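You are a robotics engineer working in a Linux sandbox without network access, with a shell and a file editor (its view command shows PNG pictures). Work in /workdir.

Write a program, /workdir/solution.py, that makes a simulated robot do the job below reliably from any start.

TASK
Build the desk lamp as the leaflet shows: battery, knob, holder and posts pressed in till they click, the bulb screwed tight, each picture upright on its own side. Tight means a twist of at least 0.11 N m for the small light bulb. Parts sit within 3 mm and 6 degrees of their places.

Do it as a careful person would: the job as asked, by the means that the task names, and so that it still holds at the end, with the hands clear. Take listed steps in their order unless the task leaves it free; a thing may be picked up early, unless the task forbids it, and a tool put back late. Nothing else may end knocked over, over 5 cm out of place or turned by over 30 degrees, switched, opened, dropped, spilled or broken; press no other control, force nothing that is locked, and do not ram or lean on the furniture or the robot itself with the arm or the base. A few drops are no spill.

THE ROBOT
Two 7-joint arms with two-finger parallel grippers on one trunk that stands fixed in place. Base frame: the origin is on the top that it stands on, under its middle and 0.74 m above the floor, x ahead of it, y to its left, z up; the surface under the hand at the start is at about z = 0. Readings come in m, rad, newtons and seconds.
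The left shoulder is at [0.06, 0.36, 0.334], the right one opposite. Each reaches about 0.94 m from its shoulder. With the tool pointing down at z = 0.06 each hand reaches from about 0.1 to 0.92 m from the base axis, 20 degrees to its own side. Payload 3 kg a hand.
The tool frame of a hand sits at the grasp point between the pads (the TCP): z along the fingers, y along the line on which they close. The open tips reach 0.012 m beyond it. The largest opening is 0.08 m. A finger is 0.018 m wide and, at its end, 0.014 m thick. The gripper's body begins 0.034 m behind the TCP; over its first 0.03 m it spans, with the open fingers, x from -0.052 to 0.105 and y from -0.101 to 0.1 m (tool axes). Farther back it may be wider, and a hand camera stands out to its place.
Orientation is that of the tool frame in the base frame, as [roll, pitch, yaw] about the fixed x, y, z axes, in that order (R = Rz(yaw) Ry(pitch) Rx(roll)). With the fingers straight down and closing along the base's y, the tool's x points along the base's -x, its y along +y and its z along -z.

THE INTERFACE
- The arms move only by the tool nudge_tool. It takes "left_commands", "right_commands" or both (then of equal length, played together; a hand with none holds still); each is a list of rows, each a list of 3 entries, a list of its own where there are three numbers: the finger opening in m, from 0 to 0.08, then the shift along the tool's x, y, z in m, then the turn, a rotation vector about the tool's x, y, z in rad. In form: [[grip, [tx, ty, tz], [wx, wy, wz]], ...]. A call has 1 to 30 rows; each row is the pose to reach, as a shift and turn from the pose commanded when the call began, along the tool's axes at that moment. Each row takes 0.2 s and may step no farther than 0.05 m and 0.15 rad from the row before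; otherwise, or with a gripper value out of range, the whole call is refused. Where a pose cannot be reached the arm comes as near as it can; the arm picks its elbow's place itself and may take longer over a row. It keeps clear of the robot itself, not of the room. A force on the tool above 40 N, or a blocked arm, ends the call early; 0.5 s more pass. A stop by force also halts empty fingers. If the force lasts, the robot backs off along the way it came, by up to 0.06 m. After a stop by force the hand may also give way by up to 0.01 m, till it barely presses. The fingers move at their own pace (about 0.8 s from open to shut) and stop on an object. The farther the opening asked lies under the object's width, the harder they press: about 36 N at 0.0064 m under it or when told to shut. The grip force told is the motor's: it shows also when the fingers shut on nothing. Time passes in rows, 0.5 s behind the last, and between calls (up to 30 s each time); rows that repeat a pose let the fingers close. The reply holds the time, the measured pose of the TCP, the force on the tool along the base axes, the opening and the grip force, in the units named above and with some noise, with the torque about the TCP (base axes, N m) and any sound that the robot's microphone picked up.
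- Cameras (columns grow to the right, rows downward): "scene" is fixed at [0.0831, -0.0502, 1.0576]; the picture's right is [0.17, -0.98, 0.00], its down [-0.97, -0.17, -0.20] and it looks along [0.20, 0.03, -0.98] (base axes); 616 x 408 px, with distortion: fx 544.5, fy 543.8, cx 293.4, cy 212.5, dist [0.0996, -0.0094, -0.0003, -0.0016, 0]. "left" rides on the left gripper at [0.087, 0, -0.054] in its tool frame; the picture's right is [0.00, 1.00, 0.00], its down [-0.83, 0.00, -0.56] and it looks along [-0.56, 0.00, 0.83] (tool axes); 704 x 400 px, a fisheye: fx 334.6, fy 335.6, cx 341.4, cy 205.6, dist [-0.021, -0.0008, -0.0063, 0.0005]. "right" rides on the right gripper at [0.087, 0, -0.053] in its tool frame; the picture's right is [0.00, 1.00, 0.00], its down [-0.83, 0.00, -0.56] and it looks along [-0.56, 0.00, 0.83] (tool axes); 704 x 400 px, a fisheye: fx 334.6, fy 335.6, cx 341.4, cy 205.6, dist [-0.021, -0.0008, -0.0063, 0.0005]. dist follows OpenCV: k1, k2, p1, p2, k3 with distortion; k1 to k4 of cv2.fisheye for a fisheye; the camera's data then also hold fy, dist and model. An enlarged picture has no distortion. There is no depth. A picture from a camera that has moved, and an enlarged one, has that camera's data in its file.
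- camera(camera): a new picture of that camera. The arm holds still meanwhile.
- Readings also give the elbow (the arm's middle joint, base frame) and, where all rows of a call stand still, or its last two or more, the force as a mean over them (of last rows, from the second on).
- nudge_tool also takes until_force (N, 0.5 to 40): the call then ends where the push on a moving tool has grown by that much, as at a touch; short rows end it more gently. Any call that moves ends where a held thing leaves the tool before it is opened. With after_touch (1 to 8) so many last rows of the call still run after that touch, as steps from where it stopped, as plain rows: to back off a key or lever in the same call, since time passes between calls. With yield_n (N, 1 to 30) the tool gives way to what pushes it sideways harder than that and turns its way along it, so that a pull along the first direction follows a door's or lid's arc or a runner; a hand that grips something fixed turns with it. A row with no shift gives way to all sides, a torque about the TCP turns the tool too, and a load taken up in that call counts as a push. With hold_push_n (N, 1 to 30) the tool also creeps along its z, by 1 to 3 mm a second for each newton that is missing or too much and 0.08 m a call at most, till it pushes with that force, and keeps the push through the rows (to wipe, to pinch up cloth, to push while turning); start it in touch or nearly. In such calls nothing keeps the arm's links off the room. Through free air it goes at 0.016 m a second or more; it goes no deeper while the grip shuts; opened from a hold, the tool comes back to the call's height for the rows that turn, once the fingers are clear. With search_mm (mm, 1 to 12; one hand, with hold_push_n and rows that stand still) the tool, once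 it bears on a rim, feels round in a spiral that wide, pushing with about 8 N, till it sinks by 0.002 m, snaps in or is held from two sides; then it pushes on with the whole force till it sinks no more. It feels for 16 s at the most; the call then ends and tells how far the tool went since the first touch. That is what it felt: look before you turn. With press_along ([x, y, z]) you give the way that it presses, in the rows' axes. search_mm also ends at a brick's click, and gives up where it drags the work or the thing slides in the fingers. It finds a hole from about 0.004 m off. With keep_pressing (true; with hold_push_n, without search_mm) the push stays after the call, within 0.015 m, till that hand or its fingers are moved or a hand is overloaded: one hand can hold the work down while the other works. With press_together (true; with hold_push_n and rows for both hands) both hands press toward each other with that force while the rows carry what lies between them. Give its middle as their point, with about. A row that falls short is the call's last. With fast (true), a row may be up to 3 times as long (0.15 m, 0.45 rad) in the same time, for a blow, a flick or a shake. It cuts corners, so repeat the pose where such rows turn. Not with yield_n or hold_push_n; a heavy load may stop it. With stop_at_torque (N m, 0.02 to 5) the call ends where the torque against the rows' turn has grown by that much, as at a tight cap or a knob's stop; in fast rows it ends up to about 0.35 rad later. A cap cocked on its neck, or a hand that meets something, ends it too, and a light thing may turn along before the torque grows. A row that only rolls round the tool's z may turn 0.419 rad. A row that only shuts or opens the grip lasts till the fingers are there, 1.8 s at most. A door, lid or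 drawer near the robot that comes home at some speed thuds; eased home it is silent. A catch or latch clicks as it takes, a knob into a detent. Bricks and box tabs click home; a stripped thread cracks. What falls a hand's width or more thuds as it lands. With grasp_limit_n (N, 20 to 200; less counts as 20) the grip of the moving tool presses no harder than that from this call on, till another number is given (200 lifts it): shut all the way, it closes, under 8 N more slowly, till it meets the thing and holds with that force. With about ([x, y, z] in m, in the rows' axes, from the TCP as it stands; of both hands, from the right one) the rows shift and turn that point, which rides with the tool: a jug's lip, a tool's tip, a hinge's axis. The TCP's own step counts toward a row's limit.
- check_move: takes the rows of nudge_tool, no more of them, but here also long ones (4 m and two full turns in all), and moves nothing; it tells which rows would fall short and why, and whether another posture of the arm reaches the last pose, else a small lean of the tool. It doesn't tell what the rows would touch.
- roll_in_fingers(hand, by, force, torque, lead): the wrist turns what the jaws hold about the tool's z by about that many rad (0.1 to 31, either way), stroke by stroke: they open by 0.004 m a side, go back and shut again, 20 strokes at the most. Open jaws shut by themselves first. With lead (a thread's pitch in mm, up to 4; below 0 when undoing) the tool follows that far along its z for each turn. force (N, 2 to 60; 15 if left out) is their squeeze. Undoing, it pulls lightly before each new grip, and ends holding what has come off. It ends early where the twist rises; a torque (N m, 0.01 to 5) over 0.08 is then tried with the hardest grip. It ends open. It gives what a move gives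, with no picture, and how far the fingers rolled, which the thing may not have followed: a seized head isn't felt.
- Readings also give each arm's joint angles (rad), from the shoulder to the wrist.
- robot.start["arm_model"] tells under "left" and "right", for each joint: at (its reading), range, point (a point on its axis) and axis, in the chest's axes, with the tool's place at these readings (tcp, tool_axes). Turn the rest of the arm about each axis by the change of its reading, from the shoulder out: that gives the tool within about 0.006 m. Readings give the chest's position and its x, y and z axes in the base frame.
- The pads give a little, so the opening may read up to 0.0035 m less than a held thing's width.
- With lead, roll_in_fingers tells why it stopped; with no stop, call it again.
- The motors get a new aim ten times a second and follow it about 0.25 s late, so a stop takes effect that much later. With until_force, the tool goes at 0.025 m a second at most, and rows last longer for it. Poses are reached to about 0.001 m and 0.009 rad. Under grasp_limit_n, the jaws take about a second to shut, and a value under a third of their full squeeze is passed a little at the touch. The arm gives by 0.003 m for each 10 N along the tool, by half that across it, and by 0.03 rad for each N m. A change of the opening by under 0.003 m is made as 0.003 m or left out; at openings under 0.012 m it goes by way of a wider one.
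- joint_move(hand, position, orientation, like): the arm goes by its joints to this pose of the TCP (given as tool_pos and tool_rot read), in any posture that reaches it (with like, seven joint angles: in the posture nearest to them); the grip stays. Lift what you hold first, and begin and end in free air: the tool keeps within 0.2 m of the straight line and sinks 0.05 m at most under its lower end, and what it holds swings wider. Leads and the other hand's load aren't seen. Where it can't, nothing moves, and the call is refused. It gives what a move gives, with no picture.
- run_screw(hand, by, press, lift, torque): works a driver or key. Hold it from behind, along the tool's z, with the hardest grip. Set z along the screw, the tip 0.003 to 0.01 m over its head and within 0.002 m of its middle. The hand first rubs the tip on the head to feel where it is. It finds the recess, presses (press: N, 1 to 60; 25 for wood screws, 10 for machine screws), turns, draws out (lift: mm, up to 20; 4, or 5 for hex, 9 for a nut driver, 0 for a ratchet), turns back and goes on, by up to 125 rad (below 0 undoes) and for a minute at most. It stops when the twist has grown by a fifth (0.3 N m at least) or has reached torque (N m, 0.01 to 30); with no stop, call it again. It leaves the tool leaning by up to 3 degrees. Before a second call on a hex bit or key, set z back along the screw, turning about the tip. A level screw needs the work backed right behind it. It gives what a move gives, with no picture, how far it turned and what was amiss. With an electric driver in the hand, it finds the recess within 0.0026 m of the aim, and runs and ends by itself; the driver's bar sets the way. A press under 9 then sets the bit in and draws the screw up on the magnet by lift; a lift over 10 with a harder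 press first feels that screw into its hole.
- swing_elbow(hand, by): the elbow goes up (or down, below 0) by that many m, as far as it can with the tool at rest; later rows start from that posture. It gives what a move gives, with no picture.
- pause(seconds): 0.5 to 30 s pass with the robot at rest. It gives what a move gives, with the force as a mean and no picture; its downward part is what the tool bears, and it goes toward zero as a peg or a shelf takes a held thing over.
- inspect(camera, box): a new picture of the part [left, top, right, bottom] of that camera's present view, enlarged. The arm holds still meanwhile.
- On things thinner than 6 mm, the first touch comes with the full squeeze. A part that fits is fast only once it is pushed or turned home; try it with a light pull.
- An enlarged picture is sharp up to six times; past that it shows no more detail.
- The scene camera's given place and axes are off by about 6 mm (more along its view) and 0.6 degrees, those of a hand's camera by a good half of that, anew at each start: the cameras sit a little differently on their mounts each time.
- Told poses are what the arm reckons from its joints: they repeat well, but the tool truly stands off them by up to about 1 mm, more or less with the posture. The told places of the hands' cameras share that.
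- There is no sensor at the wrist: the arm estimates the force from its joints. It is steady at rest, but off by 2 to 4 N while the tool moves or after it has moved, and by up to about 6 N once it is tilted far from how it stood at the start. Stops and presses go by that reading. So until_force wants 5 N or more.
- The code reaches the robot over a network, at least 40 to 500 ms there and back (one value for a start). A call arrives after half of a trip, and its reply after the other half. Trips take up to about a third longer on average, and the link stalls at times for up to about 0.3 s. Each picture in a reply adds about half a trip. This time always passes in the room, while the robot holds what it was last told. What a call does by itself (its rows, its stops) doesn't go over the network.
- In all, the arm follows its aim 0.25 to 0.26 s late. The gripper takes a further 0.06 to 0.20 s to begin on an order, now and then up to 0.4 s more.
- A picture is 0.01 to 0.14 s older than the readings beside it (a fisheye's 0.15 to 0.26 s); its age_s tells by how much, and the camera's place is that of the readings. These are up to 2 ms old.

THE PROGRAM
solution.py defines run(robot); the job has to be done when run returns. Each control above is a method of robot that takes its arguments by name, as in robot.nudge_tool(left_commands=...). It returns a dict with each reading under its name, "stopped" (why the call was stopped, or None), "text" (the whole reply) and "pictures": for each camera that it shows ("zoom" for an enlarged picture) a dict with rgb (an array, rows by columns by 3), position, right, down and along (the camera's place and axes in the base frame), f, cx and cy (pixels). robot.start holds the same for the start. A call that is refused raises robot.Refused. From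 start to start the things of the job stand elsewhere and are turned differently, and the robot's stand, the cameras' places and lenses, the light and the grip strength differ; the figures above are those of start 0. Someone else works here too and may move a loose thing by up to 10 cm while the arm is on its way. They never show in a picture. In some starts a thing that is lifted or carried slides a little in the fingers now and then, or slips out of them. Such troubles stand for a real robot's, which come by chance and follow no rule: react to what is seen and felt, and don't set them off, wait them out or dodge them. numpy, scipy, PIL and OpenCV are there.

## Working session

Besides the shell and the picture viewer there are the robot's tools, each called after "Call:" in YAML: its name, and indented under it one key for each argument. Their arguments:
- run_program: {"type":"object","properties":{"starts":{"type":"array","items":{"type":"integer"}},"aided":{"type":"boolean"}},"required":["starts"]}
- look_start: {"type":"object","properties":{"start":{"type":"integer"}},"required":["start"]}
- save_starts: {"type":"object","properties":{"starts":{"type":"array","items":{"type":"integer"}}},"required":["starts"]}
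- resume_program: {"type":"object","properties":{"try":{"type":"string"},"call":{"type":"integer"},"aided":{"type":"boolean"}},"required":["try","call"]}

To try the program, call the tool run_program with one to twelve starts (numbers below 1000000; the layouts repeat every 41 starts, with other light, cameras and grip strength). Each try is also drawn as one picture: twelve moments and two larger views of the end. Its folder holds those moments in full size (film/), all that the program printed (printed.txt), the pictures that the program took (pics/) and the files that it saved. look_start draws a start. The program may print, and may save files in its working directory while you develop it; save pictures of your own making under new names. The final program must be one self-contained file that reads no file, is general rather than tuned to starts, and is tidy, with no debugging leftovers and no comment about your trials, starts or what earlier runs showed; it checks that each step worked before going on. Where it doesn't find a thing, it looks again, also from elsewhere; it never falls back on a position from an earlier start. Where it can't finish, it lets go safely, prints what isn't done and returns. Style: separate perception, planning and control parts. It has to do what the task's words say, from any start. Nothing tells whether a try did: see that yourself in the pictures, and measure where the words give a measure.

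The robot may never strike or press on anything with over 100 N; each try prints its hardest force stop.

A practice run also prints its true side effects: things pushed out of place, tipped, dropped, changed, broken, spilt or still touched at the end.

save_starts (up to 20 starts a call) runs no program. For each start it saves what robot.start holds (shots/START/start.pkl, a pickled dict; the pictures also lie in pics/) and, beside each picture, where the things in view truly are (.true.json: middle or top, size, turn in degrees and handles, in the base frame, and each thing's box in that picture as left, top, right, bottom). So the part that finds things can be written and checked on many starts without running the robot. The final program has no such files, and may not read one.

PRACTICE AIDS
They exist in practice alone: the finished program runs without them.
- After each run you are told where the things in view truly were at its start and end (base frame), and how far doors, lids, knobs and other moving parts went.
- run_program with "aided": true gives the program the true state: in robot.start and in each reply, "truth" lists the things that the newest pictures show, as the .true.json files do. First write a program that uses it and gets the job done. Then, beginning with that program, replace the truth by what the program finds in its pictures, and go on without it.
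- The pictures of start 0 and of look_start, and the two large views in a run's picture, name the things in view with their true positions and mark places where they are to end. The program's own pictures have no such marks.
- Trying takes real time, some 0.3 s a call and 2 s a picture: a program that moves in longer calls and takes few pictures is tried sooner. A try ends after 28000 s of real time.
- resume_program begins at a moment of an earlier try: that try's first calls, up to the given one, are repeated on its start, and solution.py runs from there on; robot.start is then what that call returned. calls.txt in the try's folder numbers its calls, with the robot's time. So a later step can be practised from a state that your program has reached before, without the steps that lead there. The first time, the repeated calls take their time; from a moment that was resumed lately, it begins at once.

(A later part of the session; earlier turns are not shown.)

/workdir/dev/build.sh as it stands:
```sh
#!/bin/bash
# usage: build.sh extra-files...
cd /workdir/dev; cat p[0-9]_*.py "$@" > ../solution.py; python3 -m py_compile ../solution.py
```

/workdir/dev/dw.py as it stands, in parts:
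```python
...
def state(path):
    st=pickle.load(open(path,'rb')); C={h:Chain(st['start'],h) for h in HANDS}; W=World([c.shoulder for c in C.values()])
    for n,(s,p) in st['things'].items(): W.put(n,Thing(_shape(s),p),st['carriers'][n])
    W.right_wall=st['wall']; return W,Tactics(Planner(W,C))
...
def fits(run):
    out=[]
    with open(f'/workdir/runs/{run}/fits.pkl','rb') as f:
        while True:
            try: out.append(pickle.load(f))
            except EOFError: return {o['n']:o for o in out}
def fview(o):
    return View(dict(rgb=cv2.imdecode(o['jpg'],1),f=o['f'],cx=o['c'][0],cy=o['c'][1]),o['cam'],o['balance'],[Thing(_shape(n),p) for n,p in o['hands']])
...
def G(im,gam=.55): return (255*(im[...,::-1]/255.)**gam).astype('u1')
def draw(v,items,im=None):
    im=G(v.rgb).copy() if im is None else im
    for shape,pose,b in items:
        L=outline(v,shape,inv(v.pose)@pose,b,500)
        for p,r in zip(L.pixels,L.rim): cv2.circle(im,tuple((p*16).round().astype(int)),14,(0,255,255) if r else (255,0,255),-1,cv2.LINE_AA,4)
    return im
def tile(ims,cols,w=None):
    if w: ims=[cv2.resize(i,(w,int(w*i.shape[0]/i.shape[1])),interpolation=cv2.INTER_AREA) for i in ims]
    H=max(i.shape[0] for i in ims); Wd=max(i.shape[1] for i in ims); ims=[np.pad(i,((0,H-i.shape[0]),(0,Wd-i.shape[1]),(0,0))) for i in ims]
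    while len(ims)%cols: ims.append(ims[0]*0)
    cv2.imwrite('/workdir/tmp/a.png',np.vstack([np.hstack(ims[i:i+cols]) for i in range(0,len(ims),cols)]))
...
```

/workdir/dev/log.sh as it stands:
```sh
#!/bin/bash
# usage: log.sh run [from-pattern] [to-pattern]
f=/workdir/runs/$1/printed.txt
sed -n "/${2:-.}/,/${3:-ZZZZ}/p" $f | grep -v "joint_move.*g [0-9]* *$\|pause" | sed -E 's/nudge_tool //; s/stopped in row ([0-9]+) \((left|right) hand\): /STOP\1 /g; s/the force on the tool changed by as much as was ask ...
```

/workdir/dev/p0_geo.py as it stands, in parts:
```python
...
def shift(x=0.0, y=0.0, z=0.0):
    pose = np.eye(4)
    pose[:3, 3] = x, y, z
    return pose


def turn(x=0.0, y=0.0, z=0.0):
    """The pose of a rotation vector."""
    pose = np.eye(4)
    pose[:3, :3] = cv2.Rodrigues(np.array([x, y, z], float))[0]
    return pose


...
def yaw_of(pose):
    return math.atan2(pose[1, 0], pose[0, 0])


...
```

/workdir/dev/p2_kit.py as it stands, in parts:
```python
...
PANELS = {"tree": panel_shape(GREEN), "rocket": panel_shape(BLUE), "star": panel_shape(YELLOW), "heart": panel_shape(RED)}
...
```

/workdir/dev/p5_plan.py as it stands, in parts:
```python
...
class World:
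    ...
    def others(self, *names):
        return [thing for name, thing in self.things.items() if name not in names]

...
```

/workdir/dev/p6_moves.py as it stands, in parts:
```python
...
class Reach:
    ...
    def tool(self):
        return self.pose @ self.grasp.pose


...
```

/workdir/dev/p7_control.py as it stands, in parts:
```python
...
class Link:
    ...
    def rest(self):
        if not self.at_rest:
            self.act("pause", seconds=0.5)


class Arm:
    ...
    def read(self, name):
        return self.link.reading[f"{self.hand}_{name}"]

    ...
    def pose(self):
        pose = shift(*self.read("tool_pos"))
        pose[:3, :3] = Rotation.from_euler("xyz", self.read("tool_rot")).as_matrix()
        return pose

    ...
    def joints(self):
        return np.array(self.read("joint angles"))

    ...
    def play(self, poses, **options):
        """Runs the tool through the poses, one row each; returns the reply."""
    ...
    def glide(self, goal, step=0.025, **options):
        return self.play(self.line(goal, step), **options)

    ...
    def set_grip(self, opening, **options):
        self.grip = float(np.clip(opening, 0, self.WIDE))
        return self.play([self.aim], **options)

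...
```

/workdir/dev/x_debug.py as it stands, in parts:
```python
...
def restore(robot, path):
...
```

```bash
cd /workdir/dev; W=190 ./log.sh 011_start1 "===== holder" "===== post 2" | grep -v "set_grip\|let_go" | tail -n +12; grep -A30 "roll_in_fingers" ../runs/011_start1/texts.txt | grep -v "^left_\|^right_\|chest" | head -8
```

```text
 fit 7 (call 152) locate HOLDER match 0.80 moved [0.01 -0. 0.01 -1.25 -0.18 0.03]
 fit 8 (call 156) locate HOLDER match 0.82 moved [-0.04 0.15 -0.37 0.25 -0.62 -1.7 ]
 fit 9 (call 156) locate HOLDER match 0.82 moved [-0.04 0.01 -0.05 0.58 0.08 0.06]
 157 249.0 close_on left [252.1 -91.3 52.2] F [-0.2 0.8 0.4] Mz 0.20 w 38.6 g 0 rows 1 [0.23 -0.25 24.86 2.79 -0.23 -2.63] 
 159 252.2 close_on left [252.5 -87.3 16.1] F [-0.1 1.6 0.2] Mz 0.20 w 38.6 g 0 rows 2 [0.11 0.28 35.81 -6.2 2.7 6.11] {'uf': 8.0} 
 162 255.9 pick left [251.5 -87.8 61.1] F [0.6 0.2 -0.1] Mz -0.01 w 26.9 g 32 rows 4 [0. -4.6 -44.76 0. 0. 0. ] 
 167 264.3 hand_over left [466.2 77. 155.9] F [-0.6 1.2 -0.3] Mz -0.23 w 26.7 g 32 rows 3 [-0. 0.14 60.14 -4.19 -0.46 -4.7 ] 
 fit 10 (call 173) gauge HOLDER match 0.52 moved [-0.4 -0.13 -0.18 6.77 -3.07 -12.78]
 fit 11 (call 174) hand_over HOLDER match 0.67 moved [-0.47 -0.27 -0.14 2.66 2.04 -0.61]
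 175 276.2 close_on right [450.1 35.5 192.8] F [-1.5 -3.4 -1. ] Mz -0.05 w 38.9 g 0 rows 1 [-0.29 -0.03 24.72 -13.73 8.66 -1.91] 
 177 279.4 close_on right [459.3 60.3 171. ] F [-1.1 -3.4 -2.5] Mz 0.03 w 38.9 g 0 rows 2 [-0.66 -0.3 34.54 -0.4 -2.96 3.99] {'uf': 8.0} 
 fit 12 (call 188) gauge HOLDER match 0.70 moved [0.22 0.02 0.22 0.81 -0.43 2.66]
 fit 13 (call 189) locate BASE match 0.85 moved [-1.24 0.23 -0.45 -0.26 -0.92 -6. ]
 190 298.5 seat right [232.2 71.3 66.3] F [0.6 0.6 -1.2] Mz 0.04 w 26.5 g 32 rows 1 [-1.45 -0.47 23.59 -3.37 2.26 6.41] 
 fit 14 (call 192) gauge HOLDER match 0.58 moved [0.03 0. -0.01 -0.62 0.82 0.62]
 fit 15 (call 193) locate BASE match 0.87 moved [0.34 0. -0.15 0.37 -0.01 -0.46]
 194 301.2 seat right [232.9 71.8 56.4] F [3.8 0.3 -2.6] Mz 0.04 w 26.5 g 32 rows 1 [0.4 -0.37 9.36 5.84 0.42 -2.75] 
 196 303.3 seat right [232.9 71.8 55.1] F [2.6 0.6 -2.1] Mz 0.04 w 26.5 g 32 rows 1 [-0.31 0.28 1.56 -2.35 1.41 -2.75] 
 198 305.8 seat right [232.9 71.4 48.4] F [2.1 -0.4 -3.2] Mz -0.02 w 26.5 g 31 rows 1 [-0.15 0.16 12.86 -1.35 1.41 -2.75] {'uf': 8.0} STOP1 force
 200 309.4 seat right [232.7 71.7 42.4] F [-1. -12.2 25.6] Mz -0.05 w 26.0 g 32 rows 9 [-0.42 -0.01 17.46 -2.39 -6.58 4.25] {'uf': 32.0} {'heard': 'snap'} 
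 202 311.6 seat right [232.8 71.8 42.4] F [0.5 -8. 14.5] Mz -0.03 w 26.0 g 32 rows 1 [0.01 0. -4. 0. 0. 0. ] 
 fit 16 (call 206) locate HOLDER match 0.63 moved [-0.38 0.29 0.29 -0.05 1.58 -2.05]
 fit 17 (call 206) locate HOLDER match 0.63 moved [0. 0. 0.02 -0.07 0.75 -0.17]
===== bulb after call 206 cpu 7 real 196
 fit 18 (call 211) locate BULB match 0.84 moved [-0.26 -0.37 -0.28 0.13 -3.89 -2.39]
 212 326.4 close_on right [503.1 90.3 48.4] F [1.8 -1.3 -0.9] Mz 0.08 w 23.9 g 0 rows 2 [0.2 -0.03 25.38 3.63 -4.82 0.05] 
 214 329.6 close_on right [501.7 90.8 13.3] F [2.2 0.3 -1.6] Mz -0.11 w 23.9 g 0 rows 2 [0.78 0.18 34.97 -5.54 2.19 2.06] {'uf': 8.0} 
 217 333.5 pick right [502. 90.5 58.9] F [2.4 -0.6 -2.9] Mz -0.26 w 12.4 g 32 rows 4 [-0.22 -0. -45. 0. 0. 0. ] 
 fit 19 (call 220) gauge BULB match 0.84 moved [0.74 0.04 0.21 0.26 5.28 2.87]
 221 342.2 put_down right [444.3 46.5 13.3] F [2.9 0.8 1.7] Mz 0.05 w 12.4 g 32 rows 2 [-0.67 -0.17 35.29 -2.29 -6.48 0.47] {'uf': 6.0} STOP2 force
 fit 20 (call 230) locate BULB match 0.79 moved [0.89 0.26 0.12 0.77 0.87 10.7 ]
 231 357.3 close_on left [444.6 46.3 49.1] F [-1.2 0.4 0. ] Mz 0.18 w 24.8 g 0 rows 1 [-0.49 0.48 24.95 3.67 1.17 -8.89] 
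 233 360.7 close_on left [444.5 45.5 13.3] F [-1.5 1. 0.4] Mz 0.28 w 24.8 g 0 rows 2 [-0.35 0.06 35.35 -3.53 -2.84 0.11] {'uf': 8.0} 
 236 364.6 pick left [444.6 46. 58.1] F [-1.1 1.3 -0.7] Mz -0.05 w 12.4 g 32 rows 4 [0.1 -0. -45. 0. 0. 0. ] 
 239 372.2 hand_over left [482. 77.9 145.6] F [-1.5 2.4 2.2] Mz 0.05 w 12.4 g 31 rows 3 [-0.34 -0.06 60.17 0.16 0.27 0.72] 
 fit 21 (call 245) gauge BULB match 0.42 moved [0.05 -0.02 -0. 0.09 0.51 -0.03]
 fit 22 (call 246) hand_over BULB match 0.54 moved [1.35 -0.64 0.38 -0.71 1.99 0.07]
 247 382.8 close_on right [439.4 45. 194.7] F [-0.7 -1.9 -1.3] Mz 0.14 w 46.4 g 0 rows 1 [1.94 0.63 24.44 1.14 0.51 -3.31] 
 249 386.0 close_on right [458.6 59.1 168.8] F [1.2 -1.1 -3.3] Mz 0.19 w 46.4 g 0 rows 2 [-0.14 0.4 35.06 -2.73 -4.9 1.44] {'uf': 8.0} 
 fit 23 (call 259) gauge BULB match 0.75 moved [0.1 0.07 0.33 5.49 -30.04 0.55]
 fit 24 (call 260) locate BASE match 0.77 moved [-0.4 0.12 -0.18 -1.64 1.14 -0.42]
 261 404.5 seat right [232.4 70.9 103.9] F [2. 0.5 -3.3] Mz -0.04 w 33.0 g 32 rows 1 [-0. 0.57 22.22 -4.54 27.63 -1.23] 
 fit 25 (call 263) gauge BULB match 0.72 moved [-0. 0.01 -0.01 1.48 0.65 0.71]
 fit 26 (call 264) locate BASE match 0.83 moved [-0.22 0. 0.16 0.37 0.67 -0.25]
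 265 407.3 seat right [232.9 71.8 94.6] F [3. 0.1 -2.5] Mz -0.01 w 33.0 g 32 rows 1 [-0.5 0.04 9.44 -6.78 3.89 -1.79] 
 267 409.3 seat right [232.7 71.6 92.5] F [3. 2.2 0.3] Mz -0.06 w 33.0 g 32 rows 1 [0.09 -0.01 1.86 0.25 0.9 -2.81] 
 269 411.9 seat right [232.9 72.2 84. ] F [2.9 -1.8 -1.8] Mz 0.10 w 33.0 g 32 rows 1 [-0.51 -0.22 18.84 -0.01 0.82 6.19] {'uf': 8.0} STOP1 force
 271 487.1 seat right roll_in_fi [232.6 71.4 77. ] F [0.8 0.1 -0.1] Mz -0.17 w 51.4 g 0 {'by': 25.0, 'force': 15.0, 'torque': 0.14, 'lead': 2.0} {'fingers rolled': 15.638, 'strokes': 8} the 
 fit 27 (call 275) locate BULB match 0.61 moved [-0.78 1.07 0.94 -0.5 -0.71 2.15]
===== post 1 after call 275 cpu 12 real 401
 fit 28 (call 279) locate POST match 0.82 moved [0.69 -0.33 0.02 0.36 2.96 0.06]
 280 498.0 close_on right [438.6 -87.6 152.8] F [0.8 1.3 -1.5] Mz 0.00 w 27.3 g 0 rows 2 [1.02 -0.97 25.02 -2.25 -2.19 0.27] 
 282 501.2 close_on right [437.1 -86.5 118.5] F [0.8 0.6 -0.9] Mz 0.18 w 27.3 g 0 rows 2 [-0.9 0.57 34.71 -2.25 -2.19 0.27] {'uf': 8.0} 
 285 504.9 pick right [437.6 -86.4 163.9] F [3.3 -0.3 -2.5] Mz -0.08 w 15.8 g 32 rows 4 [-0.01 0.03 -45. 0. 0. 0. ] 
 fit 29 (call 289) gauge POST match 0.76 moved [-0.08 0.01 0.15 6.69 0.27 -2.17]
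 fit 30 (call 290) locate BASE match 0.89 moved [-1.23 -3.67 -0.01 2.88 -0.05 -81. ]
 291 511.5 seat right [194.3 28. 142.6] F [2.3 -0.3 -0.4] Mz -0.07 w 15.8 g 32 rows 1 [-4.12 -2.6 23.56 -0.68 -1.47 83.27] 
 fit 31 (call 293) gauge POST match 0.75 moved [0.01 0. 0. 0.19 0.16 0.34]
 fit 32 (call 294) locate BASE match 0.92 moved [0.43 -0.05 -0.01 1.01 -0.89 -0.75]
 295 514.2 seat right [194.1 27.1 134.4] F [2. 0.6 0.7] Mz 0.06 w 15.8 g 32 rows 1 [0.1 0.61 8.65 1.48 -0.35 4.68] 
 297 516.3 seat right [194.5 27.5 132. ] F [-0.2 0.8 -2.6] Mz -0.04 w 15.8 g 32 rows 1 [0.33 -0.44 1.95 1.42 -0.31 -3.32] 
 299 518.6 seat right [194.4 27.1 130.1] F [1.8 0.8 -2.7] Mz -0.15 w 15.8 g 32 rows 1 [-0.12 0.09 12.75 -7.77 0.68 -3.32] {'uf': 8.0} STOP1 force
 301 522.7 seat right [194. 28.1 120.4] F [-2.2 -2.3 2.9] Mz -0.05 w 15.8 g 32 rows 11 [0.1 -0.36 21.85 -3.58 1.68 -3.32] {'uf': 32.0} {'heard': 'snap'} STOP11 force
 303 524.9 seat right [195. 27.3 122.8] F [1.3 0.2 -6.7] Mz -0.11 w 15.8 g 32 rows 1 [-0.04 0. -4. 0. 0. 0. ] 
 fit 33 (call 307) locate POST match 0.77 moved [-0.64 -1.39 0.31 -1.05 -0.1 3.62]
===== post 2 after call 307 cpu 13 real 461
--- 271 roll_in_fingers
clock: 487.1
fingers rolled: 15.638
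strokes: 8
stopped: the twist at the wrist rose to the torque asked for
--- 272 nudge_tool
clock: 488.2
```

```bash
cd /workdir/dev; python3 dw.py 011_start1 "[10,11,14,21,22,25,27,29,32,33,51,52]" 4 480
```

```text
(no output)
```

View /workdir/tmp/a.png

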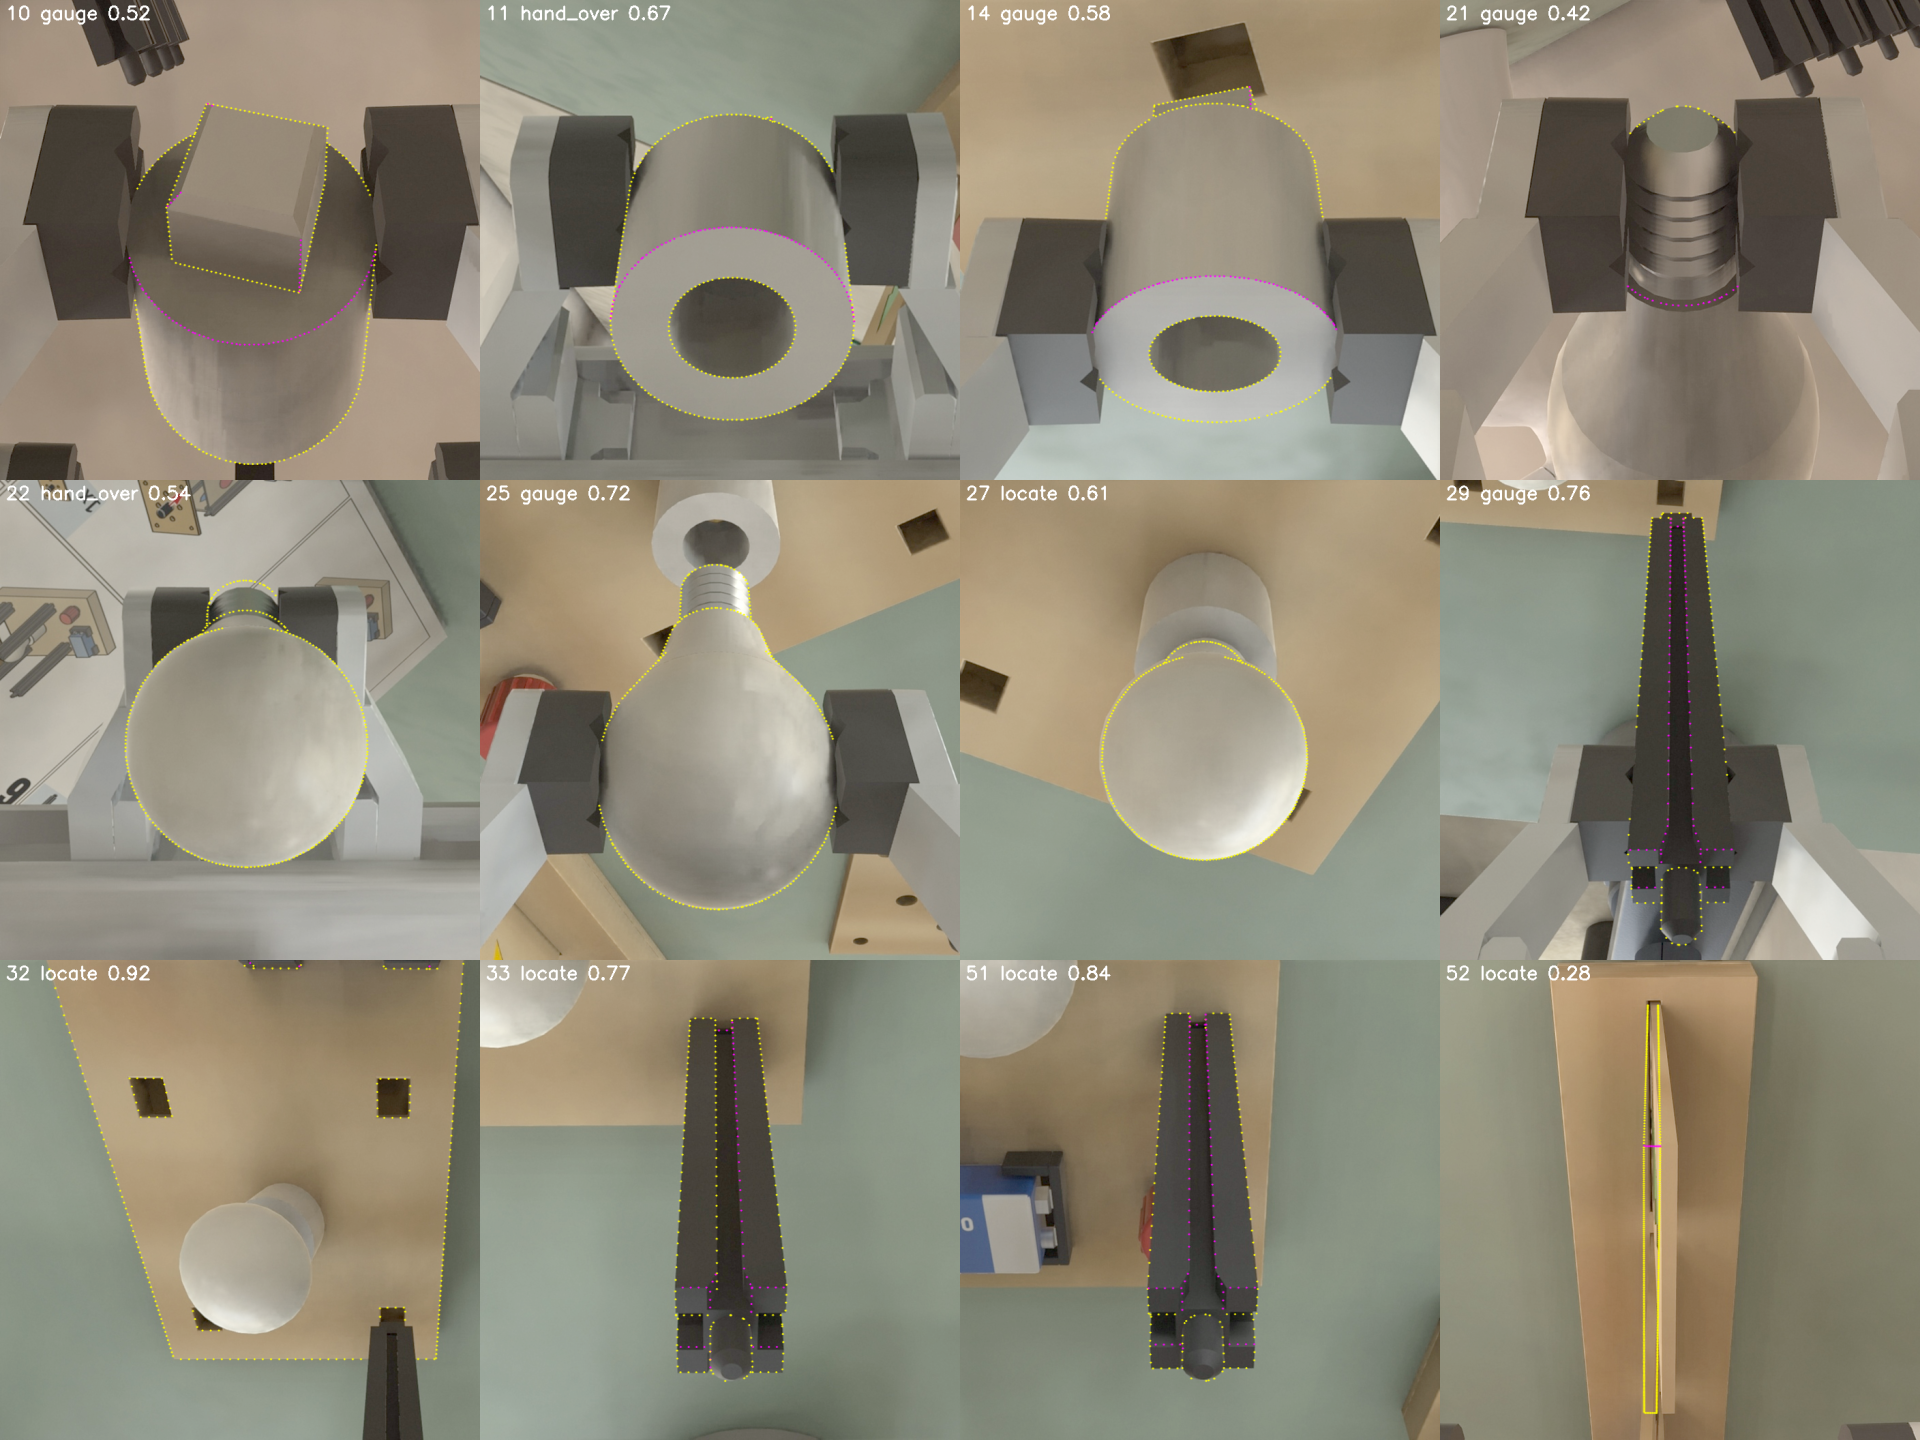

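```bash
cd /workdir/dev; cat > /tmp/t.py <<'E'
exec(open('/workdir/dev/dw.py').read())
F=fits('011_start1'); v=fview(F[52]); a=G(v.rgb)
F9=fits('009_start1'); o=F9[9]; v9=fview(o); W,K=state('/workdir/runs/009_start1/state_holder.pkl')
b=draw(v9,[(W.things[n].shape,W.things[n].pose,W.others(n)) for n in ['rack',*PANELS]])
tile([cv2.resize(a[:352,250:450],None,fx=2,fy=2,interpolation=cv2.INTER_CUBIC),cv2.resize(a[352:,250:450],None,fx=2,fy=2,interpolation=cv2.INTER_CUBIC),b],3)
print(v.f)
E
python3 /tmp/t.py
```

```text
997.9
```

View /workdir/tmp/a.png

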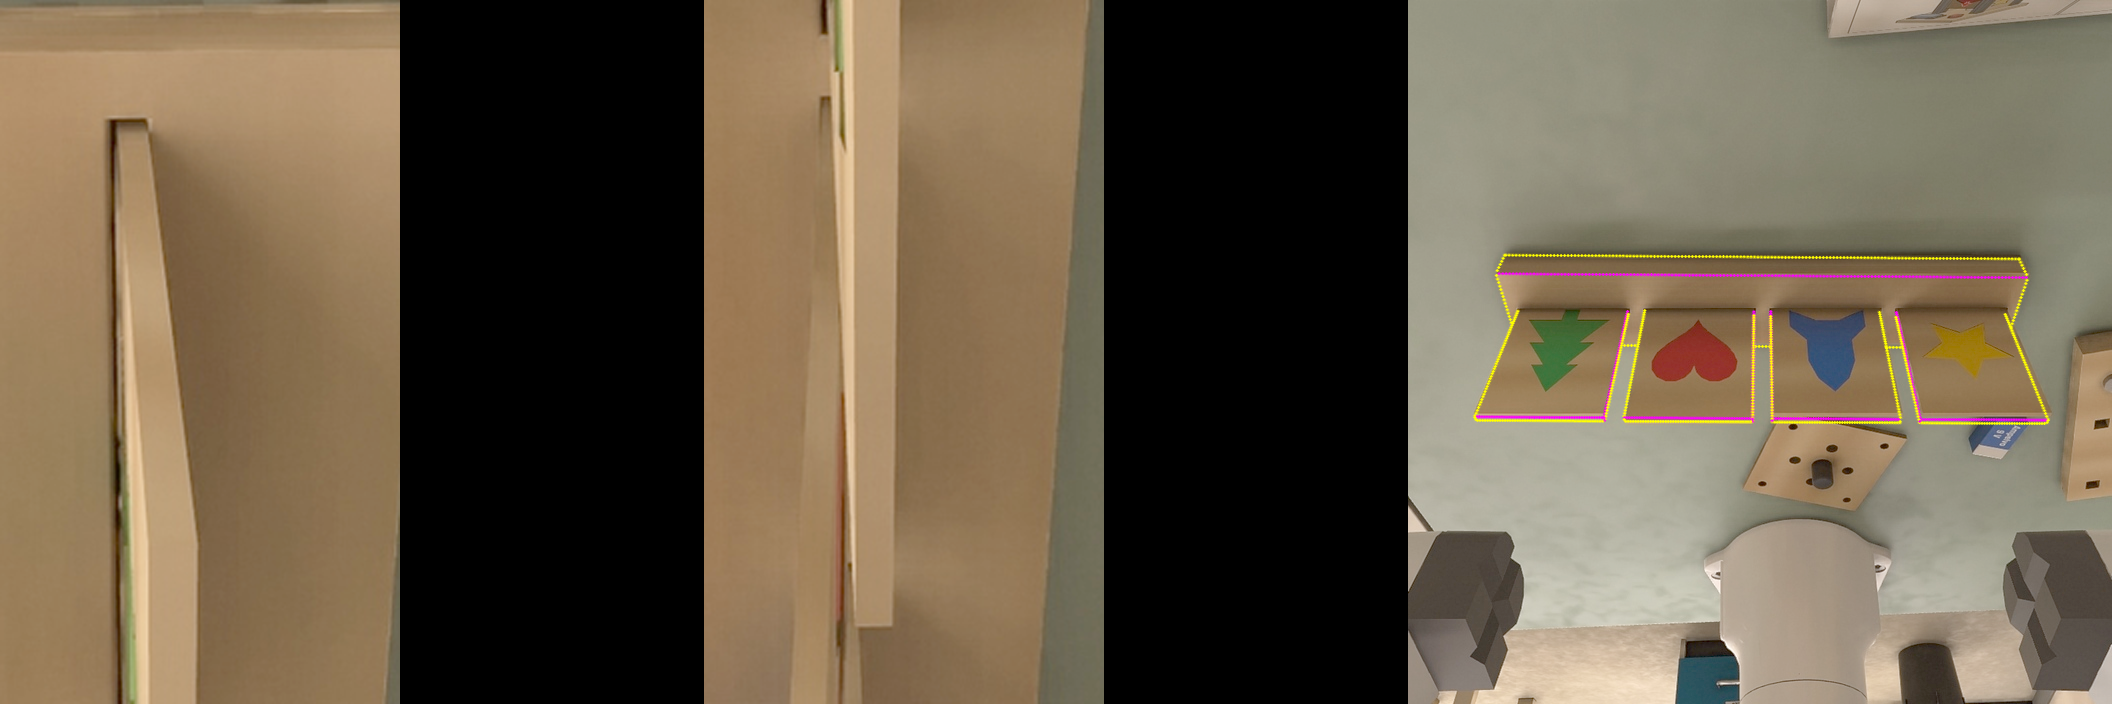

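```bash
cd /workdir/dev; cat > /tmp/x_e.py <<'E'
def run(robot):
    b, k = restore(robot, '/workdir/runs/011_start1/state_bulb.pkl')
    arm = b.arms['right']; arm.grip = 0.0; link = arm.link
    def say(tag, total):
        print('EXP', tag, 'angle %.2f yaw %.3f z %.1f Fz %.1f Mz %.3f' % (total, yaw_of(arm.pose), arm.pose[2, 3] * 1e3, arm.read('force')[2], arm.read('torque')[2]), 'q7 %.2f' % arm.joints[6], link.reading.get('heard', ''), (link.reading['stopped'] or '')[:70])
    total = 0
    def roll(a, n, **o):
        arm.aim = arm.pose
        return arm.play([arm.aim @ turn(z=a * (k + 1) / n) for k in range(n)], **o)
    for stroke in range(7):
        arm.set_grip(0.045)
        back = -(arm.joints[6] * np.sign(arm.chain.axes[6] @ arm.chain.tool[:3, 2]) + 1.5)
        roll(back, math.ceil(abs(back) / .4))
        arm.set_grip(0.0); say('shut', total)
        for k in range(3):
            y0 = yaw_of(arm.pose)
            r = roll(1.0, 7, hold_push_n=6.0, stop_at_torque=0.08)
            total += (y0 - yaw_of(arm.pose)) % (2 * math.pi); say('turn', total)
            if r['stopped']: break
        if r['stopped'] and total > 10: break
    for k in range(14):
        y0 = yaw_of(arm.pose)
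        roll(0.06, 1, hold_push_n=12.0); link.rest(); total += (y0 - yaw_of(arm.pose) + 1) % (2 * math.pi) - 1; say('more', total)
    for k in range(8):
        y0 = yaw_of(arm.pose)
        roll(-0.06, 1, hold_push_n=12.0); link.rest(); total += (y0 - yaw_of(arm.pose) + 1) % (2 * math.pi) - 1; say('back', total)
    arm.set_grip(0.05); arm.aim = arm.pose; arm.glide(shift(z=.06) @ arm.aim)
E
./build.sh x_debug.py /tmp/x_e.py
```

```text
(no output)
```

Call:
resume_program:
  try: "011_start1"
  call: 270

```text
start 1: the program ran to its end; ended at 508 s after 79 calls; force stops 0; side effects: none; picture: runs/012_start1/film.png
truly, at the start (base frame, m): lamp base middle [0.264, 0.076, 0.018], turned 99.0 degrees; green tree panel middle [0.413, 0.489, 0.059], turned -95.0 degrees; blue rocket panel middle [0.4, 0.326, 0.059], turned -95.0 degrees; yellow star panel middle [0.393, 0.244, 0.059], turned -95.0 degrees; red heart panel middle [0.404, 0.408, 0.059], turned -95.0 degrees; lamp roof middle [0.215, 0.332, 0.012], turned 157.0 degrees; corner post middle [0.438, -0.087, 0.072], turned -90.0 degrees; corner post middle [0.438, -0.139, 0.072], turned -90.0 degrees; corner post middle [0.438, -0.191, 0.072], turned -90.0 degrees; corner post middle [0.438, -0.243, 0.072], turned -90.0 degrees; bulb holder middle [0.504, -0.019, 0.014], turned 105.0 degrees; small light bulb middle [0.48, 0.089, 0.014], turned -61.0 degrees; lamp battery middle [0.25, 0.191, 0.009], turned 160.0 degrees; dimmer knob middle [0.171, -0.101, 0.009], turned 165.0 degrees; panel stand middle [0.402, 0.367, 0.01], turned -95.0 degrees; lamp leaflet middle [0.66, 0.11, 0.133], turned -90.0 degrees
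truly, at the end (base frame, m): lamp base middle [0.262, 0.076, 0.018], turned 99.0 degrees; green tree panel middle [0.413, 0.489, 0.059], turned -95.0 degrees; blue rocket panel middle [0.4, 0.326, 0.059], turned -95.0 degrees; yellow star panel middle [0.393, 0.244, 0.059], turned -95.0 degrees; red heart panel middle [0.404, 0.408, 0.059], turned -95.0 degrees; lamp roof middle [0.215, 0.332, 0.012], turned 157.0 degrees; corner post middle [0.438, -0.087, 0.072], turned -90.0 degrees; corner post middle [0.438, -0.139, 0.072], turned -90.0 degrees; corner post middle [0.438, -0.191, 0.072], turned -90.0 degrees; bulb holder middle [0.233, 0.073, 0.028], turned -171.0 degrees; small light bulb middle [0.235, 0.074, 0.066], turned 66.0 degrees; lamp battery middle [0.324, 0.06, 0.029], turned 99.0 degrees; dimmer knob middle [0.314, 0.12, 0.033], turned 116.0 degrees; lamp parts stand middle [0.403, -0.165, 0.009], turned -90.0 degrees; panel stand middle [0.402, 0.367, 0.01], turned -95.0 degrees; lamp leaflet middle [0.66, 0.11, 0.133], turned -90.0 degrees
33.2 g 32 rows 1 [  0.   0.   0.  -0.   0. -60.] {'hold_push_n': 12.0}  
 271  492.0 rest      right pause      [236.3  75.4  80.7] F [ 3.8 -1.9 12.7] Mz 0.02 w 33.2 g 32    
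EXP back angle 6.23 yaw -2.286 z 80.7 Fz 12.7 Mz 0.020 q7 0.42  
 272  492.9 roll      right nudge_tool [236.5  75.6  80.7] F [-0.2 -4.4 14.4] Mz 0.03 w 33.2 g 31 rows 1 [  0.   0.   0.   0.  -0. -60.] {'hold_push_n': 12.0}  
 273  494.1 rest      right pause      [236.5  75.7  80.7] F [-0.2 -4.6 14.7] Mz 0.02 w 33.2 g 32    
EXP back angle 6.17 yaw -2.225 z 80.7 Fz 14.7 Mz 0.020 q7 0.36  
 274  494.9 roll      right nudge_tool [236.1  75.8  80.6] F [ 4.1 -4.3 11.5] Mz -0.10 w 33.2 g 32 rows 1 [  0.   0.   0.  -0.  -0. -60.] {'hold_push_n': 12.0}  
 275  496.1 rest      right pause      [236.1  75.9  80.6] F [ 4.3 -4.2 11.4] Mz -0.10 w 33.2 g 31    
EXP back angle 6.10 yaw -2.162 z 80.6 Fz 11.4 Mz -0.100 q7 0.31  
 276  497.0 roll      right nudge_tool [236.2  76.1  80.6] F [ 2.1 -3.1 13.4] Mz -0.11 w 33.2 g 31 rows 1 [  0.   0.   0.  -0.  -0. -60.] {'hold_push_n': 12.0}  
 277  498.2 rest      right pause      [236.2  76.1  80.6] F [ 1.8 -3.3 13.7] Mz -0.11 w 33.2 g 31    
EXP back angle 6.04 yaw -2.100 z 80.6 Fz 13.7 Mz -0.110 q7 0.25  
 278  499.2 roll      right nudge_tool [236.2  76.1  80.7] F [ 3.2 -1.1 11.1] Mz -0.18 w 33.2 g 32 rows 1 [  0.   0.   0.   0.  -0. -60.] {'hold_push_n': 12.0}  
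 279  500.3 rest      right pause      [236.2  76.1  80.7] F [ 3.2 -1.2 11.1] Mz -0.17 w 33.2 g 31    
EXP back angle 5.98 yaw -2.039 z 80.7 Fz 11.1 Mz -0.170 q7 0.18  
 280  501.2 roll      right nudge_tool [235.9  76.2  80.7] F [ 0.4 -2.3 12.9] Mz 0.04 w 33.2 g 32 rows 1 [  0.   0.   0.  -0.   0. -60.] {'hold_push_n': 12.0}  
 281  502.4 rest      right pause      [236.   76.2  80.7] F [ 0.8 -2.  12.7] Mz 0.03 w 33.2 g 31    
EXP back angle 5.92 yaw -1.983 z 80.7 Fz 12.7 Mz 0.030 q7 0.13  
 282  503.3 roll      right nudge_tool [235.7  76.1  80.7] F [-0.8 -1.2 11.6] Mz -0.04 w 33.2 g 32 rows 1 [  0.   0.   0.  -0.   0. -60.] {'hold_push_n': 12.0}  
 283  504.4 rest      right pause      [235.7  76.1  80.7] F [-0.7 -1.1 11.1] Mz -0.04 w 33.2 g 32    
EXP back angle 5.86 yaw -1.920 z 80.7 Fz 11.1 Mz -0.040 q7 0.08  
 284  506.3 set_grip  right nudge_tool [235.5  76.   80.7] F [ 0.9  0.5 -1.2] Mz -0.09 w 50.2 g 0 rows 1 [0. 0. 0. 0. 0. 0.]   
 285  507.6 _run_code right nudge_tool [234.9  76.  135.8] F [ 2.   0.3 -2.4] Mz -0.09 w 50.2 g 0 rows 3 [  0.54  -0.1  -60.     0.     0.     0.  ]
```

```bash
cd /workdir; grep EXP runs/012_start1/printed.txt | cut -c5-; sed -n 268,272p runs/011_start1/calls.txt
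```

```text
shut angle 0.00 yaw -0.445 z 83.9 Fz -2.6 Mz 0.040 q7 -1.36  
turn angle 1.00 yaw -1.442 z 83.3 Fz 4.9 Mz -0.020 q7 -0.46  
turn angle 2.00 yaw -2.443 z 83.1 Fz 4.8 Mz -0.080 q7 0.47  
turn angle 2.05 yaw -2.494 z 83.2 Fz -1.6 Mz -0.040 q7 0.52  stopped in row 2 (right hand): the torque grew by the amount asked; th
shut angle 2.05 yaw -0.482 z 83.1 Fz -1.5 Mz -0.040 q7 -1.31  
turn angle 2.36 yaw -0.796 z 82.8 Fz -1.4 Mz 0.000 q7 -1.02  stopped in row 4 (right hand): the torque grew by the amount asked; th
shut angle 2.36 yaw -0.318 z 83.0 Fz -1.2 Mz -0.060 q7 -1.45  
turn angle 2.47 yaw -0.424 z 83.0 Fz -1.5 Mz -0.120 q7 -1.35  stopped in row 3 (right hand): the torque grew by the amount asked; th
shut angle 2.47 yaw -0.274 z 82.9 Fz -1.9 Mz 0.060 q7 -1.48  
turn angle 3.46 yaw -1.269 z 82.6 Fz 4.2 Mz -0.070 q7 -0.57  
turn angle 3.53 yaw -1.339 z 82.6 Fz -1.5 Mz 0.080 q7 -0.50  stopped in row 2 (right hand): the torque grew by the amount asked; th
shut angle 3.53 yaw -0.335 z 82.4 Fz -1.6 Mz -0.050 q7 -1.40  
turn angle 3.65 yaw -0.448 z 82.4 Fz -0.6 Mz 0.010 q7 -1.29  stopped in row 3 (right hand): the torque grew by the amount asked; th
shut angle 3.65 yaw -0.239 z 82.2 Fz -0.1 Mz -0.120 q7 -1.47  
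turn angle 4.20 yaw -0.796 z 81.8 Fz -1.1 Mz -0.070 q7 -0.97  stopped in row 5 (right hand): the torque grew by the amount asked; th
shut angle 4.20 yaw -0.264 z 81.6 Fz -1.4 Mz 0.000 q7 -1.44  
turn angle 5.21 yaw -1.265 z 81.2 Fz 5.6 Mz -0.080 q7 -0.53  
turn angle 5.50 yaw -1.555 z 81.1 Fz -0.6 Mz -0.050 q7 -0.26  stopped in row 4 (right hand): the torque grew by the amount asked; th
more angle 5.55 yaw -1.614 z 81.1 Fz 11.6 Mz -0.120 q7 -0.20  
more angle 5.62 yaw -1.677 z 81.1 Fz 11.1 Mz -0.110 q7 -0.15  
more angle 5.68 yaw -1.737 z 81.1 Fz 10.2 Mz 0.000 q7 -0.09  
more angle 5.74 yaw -1.799 z 80.8 Fz 12.2 Mz 0.030 q7 -0.03  
more angle 5.80 yaw -1.859 z 80.8 Fz 12.5 Mz 0.060 q7 0.02  
more angle 5.86 yaw -1.918 z 80.8 Fz 9.0 Mz -0.010 q7 0.07  
more angle 5.92 yaw -1.981 z 80.9 Fz 14.2 Mz -0.150 q7 0.13  
more angle 5.98 yaw -2.035 z 80.9 Fz 10.1 Mz -0.160 q7 0.18  
more angle 6.04 yaw -2.102 z 80.8 Fz 14.0 Mz -0.020 q7 0.26  
more angle 6.10 yaw -2.157 z 80.8 Fz 10.7 Mz 0.020 q7 0.30  
more angle 6.16 yaw -2.220 z 80.8 Fz 14.3 Mz -0.010 q7 0.36  
more angle 6.23 yaw -2.285 z 80.7 Fz 11.2 Mz -0.070 q7 0.41  
more angle 6.28 yaw -2.341 z 80.7 Fz 10.3 Mz 0.010 q7 0.46  
more angle 6.34 yaw -2.398 z 80.6 Fz 14.5 Mz 0.040 q7 0.52  
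back angle 6.28 yaw -2.344 z 80.7 Fz 10.9 Mz -0.050 q7 0.47  
back angle 6.23 yaw -2.286 z 80.7 Fz 12.7 Mz 0.020 q7 0.42  
back angle 6.17 yaw -2.225 z 80.7 Fz 14.7 Mz 0.020 q7 0.36  
back angle 6.10 yaw -2.162 z 80.6 Fz 11.4 Mz -0.100 q7 0.31  
back angle 6.04 yaw -2.100 z 80.6 Fz 13.7 Mz -0.110 q7 0.25  
back angle 5.98 yaw -2.039 z 80.7 Fz 11.1 Mz -0.170 q7 0.18  
back angle 5.92 yaw -1.983 z 80.7 Fz 12.7 Mz 0.030 q7 0.13  
back angle 5.86 yaw -1.920 z 80.7 Fz 11.1 Mz -0.040 q7 0.08  
268 410.5 s pause
269 411.9 s nudge_tool
270 413.1 s pause
271 487.1 s roll_in_fingers
272 488.2 s nudge_tool
```

```bash
cd /workdir/dev; python3 - <<'E'
s=open('/tmp/x_e.py').read()
s=s[:s.index('    for stroke in')]+'''    for stroke in range(4):
        arm.set_grip(0.045)
        back = -(arm.joints[6] * np.sign(arm.chain.axes[6] @ arm.chain.tool[:3, 2]) + 1.7)
        roll(back, math.ceil(abs(back) / .4))
        arm.set_grip(0.0); say('shut', total)
        r = roll(3.4, 12, hold_push_n=8.0); total += 3.4; say('turn', total)
    arm.set_grip(0.045); roll(-3.4, 9); arm.set_grip(0.0)
    for k in range(26):
        y0 = yaw_of(arm.pose)
        roll(0.13, 1, hold_push_n=14.0); link.rest(); total += (y0 - yaw_of(arm.pose) + 1) % (2 * math.pi) - 1; say('more', total)
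    for k in range(8):
        y0 = yaw_of(arm.pose)
        roll(-0.03, 1, hold_push_n=14.0); link.rest(); total += (y0 - yaw_of(arm.pose) + 1) % (2 * math.pi) - 1; say('back', total)
    arm.set_grip(0.05); arm.aim = arm.pose; arm.glide(shift(z=.06) @ arm.aim)
    print('.' * 3000)
'''
open('/tmp/x_e.py','w').write(s)
E
./build.sh x_debug.py /tmp/x_e.py
```

```text
(no output)
```

Call:
resume_program:
  try: "011_start1"
  call: 270

```text
start 1: the program ran to its end; ended at 526 s after 90 calls; force stops 0; side effects: none; picture: runs/013_start1/film.png
truly, at the start (base frame, m): lamp base middle [0.264, 0.076, 0.018], turned 99.0 degrees; green tree panel middle [0.413, 0.489, 0.059], turned -95.0 degrees; blue rocket panel middle [0.4, 0.326, 0.059], turned -95.0 degrees; yellow star panel middle [0.393, 0.244, 0.059], turned -95.0 degrees; red heart panel middle [0.404, 0.408, 0.059], turned -95.0 degrees; lamp roof middle [0.215, 0.332, 0.012], turned 157.0 degrees; corner post middle [0.438, -0.087, 0.072], turned -90.0 degrees; corner post middle [0.438, -0.139, 0.072], turned -90.0 degrees; corner post middle [0.438, -0.191, 0.072], turned -90.0 degrees; corner post middle [0.438, -0.243, 0.072], turned -90.0 degrees; bulb holder middle [0.504, -0.019, 0.014], turned 105.0 degrees; small light bulb middle [0.48, 0.089, 0.014], turned -61.0 degrees; lamp battery middle [0.25, 0.191, 0.009], turned 160.0 degrees; dimmer knob middle [0.171, -0.101, 0.009], turned 165.0 degrees; panel stand middle [0.402, 0.367, 0.01], turned -95.0 degrees; lamp leaflet middle [0.66, 0.11, 0.133], turned -90.0 degrees
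truly, at the end (base frame, m): lamp base middle [0.262, 0.076, 0.018], turned 98.0 degrees; green tree panel middle [0.413, 0.489, 0.059], turned -95.0 degrees; blue rocket panel middle [0.4, 0.326, 0.059], turned -95.0 degrees; yellow star panel middle [0.393, 0.244, 0.059], turned -95.0 degrees; red heart panel middle [0.404, 0.408, 0.059], turned -95.0 degrees; lamp roof middle [0.215, 0.332, 0.012], turned 157.0 degrees; corner post middle [0.438, -0.087, 0.072], turned -90.0 degrees; corner post middle [0.438, -0.139, 0.072], turned -90.0 degrees; corner post middle [0.438, -0.191, 0.072], turned -90.0 degrees; corner post middle [0.438, -0.243, 0.072], turned -90.0 degrees; bulb holder middle [0.233, 0.072, 0.028], turned -168.0 degrees; small light bulb middle [0.233, 0.072, 0.061], turned -138.0 degrees; lamp battery middle [0.324, 0.06, 0.029], turned 98.0 degrees; dimmer knob middle [0.315, 0.12, 0.033], turned 116.0 degrees; lamp parts stand middle [0.403, -0.165, 0.009], turned -90.0 degrees; panel stand middle [0.402, 0.367, 0.01], turned -95.0 degrees
..................................................................................................................................................................................................................................................................................................................................................................................................................................................................................................................................................................................................................................................................................................................................................................................................................................................................................................................................................................................................................................................................................................................................................................................................................................................................................................................................................................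.................................................................................................................................................................................................................................................................................................................................................................................................................................................................................................................................................................................................................................................................................................................................................................................................................................................................................................................................................................................................................................................................................................................................................................................................................................
```

```bash
cd /workdir; grep EXP runs/013_start1/printed.txt | cut -c5-; grep -h "heard" runs/013_start1/texts.txt
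```

```text
shut angle 0.00 yaw -0.242 z 83.8 Fz 0.2 Mz 0.010 q7 -1.55  
turn angle 3.40 yaw 2.641 z 82.3 Fz 7.8 Mz -0.050 q7 1.58  
shut angle 3.40 yaw -0.365 z 77.8 Fz -1.7 Mz -0.040 q7 -1.39  
turn angle 6.80 yaw 2.515 z 76.1 Fz 5.5 Mz 0.010 q7 1.71  
shut angle 6.80 yaw -0.356 z 72.0 Fz -1.7 Mz -0.030 q7 -1.35  
turn angle 10.20 yaw 2.527 z 69.1 Fz 8.0 Mz 0.070 q7 1.69  
shut angle 10.20 yaw -0.361 z 65.3 Fz -1.6 Mz -0.180 q7 -1.30  
turn angle 13.60 yaw 2.520 z 62.9 Fz 6.3 Mz -0.010 q7 1.70  
more angle 13.72 yaw -0.491 z 58.5 Fz 14.5 Mz -0.040 q7 -1.15  
more angle 13.85 yaw -0.620 z 58.4 Fz 14.9 Mz 0.000 q7 -1.03  
more angle 13.97 yaw -0.744 z 58.3 Fz 13.5 Mz -0.050 q7 -0.92  
more angle 14.11 yaw -0.876 z 58.3 Fz 14.9 Mz -0.020 q7 -0.81  
more angle 14.24 yaw -1.007 z 58.2 Fz 13.9 Mz -0.050 q7 -0.69  
more angle 14.37 yaw -1.142 z 58.1 Fz 12.9 Mz -0.010 q7 -0.58  
more angle 14.50 yaw -1.269 z 58.2 Fz 13.7 Mz -0.050 q7 -0.46  
more angle 14.63 yaw -1.395 z 58.3 Fz 13.7 Mz -0.080 q7 -0.35  
more angle 14.76 yaw -1.529 z 58.2 Fz 11.0 Mz -0.080 q7 -0.24  
more angle 14.89 yaw -1.660 z 58.2 Fz 16.2 Mz -0.070 q7 -0.12  
more angle 15.02 yaw -1.793 z 58.2 Fz 11.9 Mz -0.160 q7 -0.02  
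more angle 15.15 yaw -1.923 z 58.1 Fz 14.0 Mz -0.100 q7 0.10  
more angle 15.28 yaw -2.047 z 58.1 Fz 16.7 Mz 0.100 q7 0.21  
more angle 15.42 yaw -2.184 z 58.0 Fz 11.8 Mz 0.040 q7 0.33  
more angle 15.54 yaw -2.306 z 58.0 Fz 15.6 Mz 0.060 q7 0.43  
more angle 15.67 yaw -2.437 z 57.9 Fz 10.4 Mz 0.200 q7 0.54  
more angle 15.80 yaw -2.569 z 57.9 Fz 15.4 Mz 0.150 q7 0.66  
more angle 15.93 yaw -2.695 z 57.8 Fz 12.0 Mz 0.190 q7 0.77  
more angle 16.04 yaw -2.812 z 57.7 Fz 14.8 Mz 0.670 q7 0.86  
more angle 16.18 yaw -2.944 z 57.7 Fz 11.8 Mz 0.610 q7 0.98  
more angle 16.31 yaw -3.077 z 57.7 Fz 15.6 Mz 0.320 q7 1.10  
more angle 16.44 yaw 3.074 z 57.7 Fz 13.2 Mz 0.290 q7 1.21  
more angle 16.57 yaw 2.946 z 57.7 Fz 14.0 Mz 0.450 q7 1.32  
more angle 16.70 yaw 2.819 z 57.7 Fz 12.0 Mz 0.620 q7 1.43  
more angle 16.82 yaw 2.691 z 57.6 Fz 15.9 Mz 0.750 q7 1.54  
more angle 16.95 yaw 2.560 z 57.7 Fz 11.4 Mz 0.410 q7 1.65  
back angle 16.94 yaw 2.578 z 57.7 Fz 14.5 Mz 0.080 q7 1.64  
back angle 16.91 yaw 2.600 z 57.7 Fz 14.7 Mz -0.070 q7 1.62  
back angle 16.89 yaw 2.629 z 57.7 Fz 15.7 Mz -0.290 q7 1.59  
back angle 16.86 yaw 2.655 z 57.7 Fz 13.4 Mz -0.290 q7 1.57  
back angle 16.83 yaw 2.686 z 57.7 Fz 13.4 Mz -0.220 q7 1.55  
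back angle 16.80 yaw 2.717 z 57.7 Fz 12.6 Mz -0.220 q7 1.52  
back angle 16.77 yaw 2.744 z 57.7 Fz 16.4 Mz -0.180 q7 1.50  
back angle 16.74 yaw 2.773 z 57.7 Fz 14.4 Mz -0.300 q7 1.47  
```

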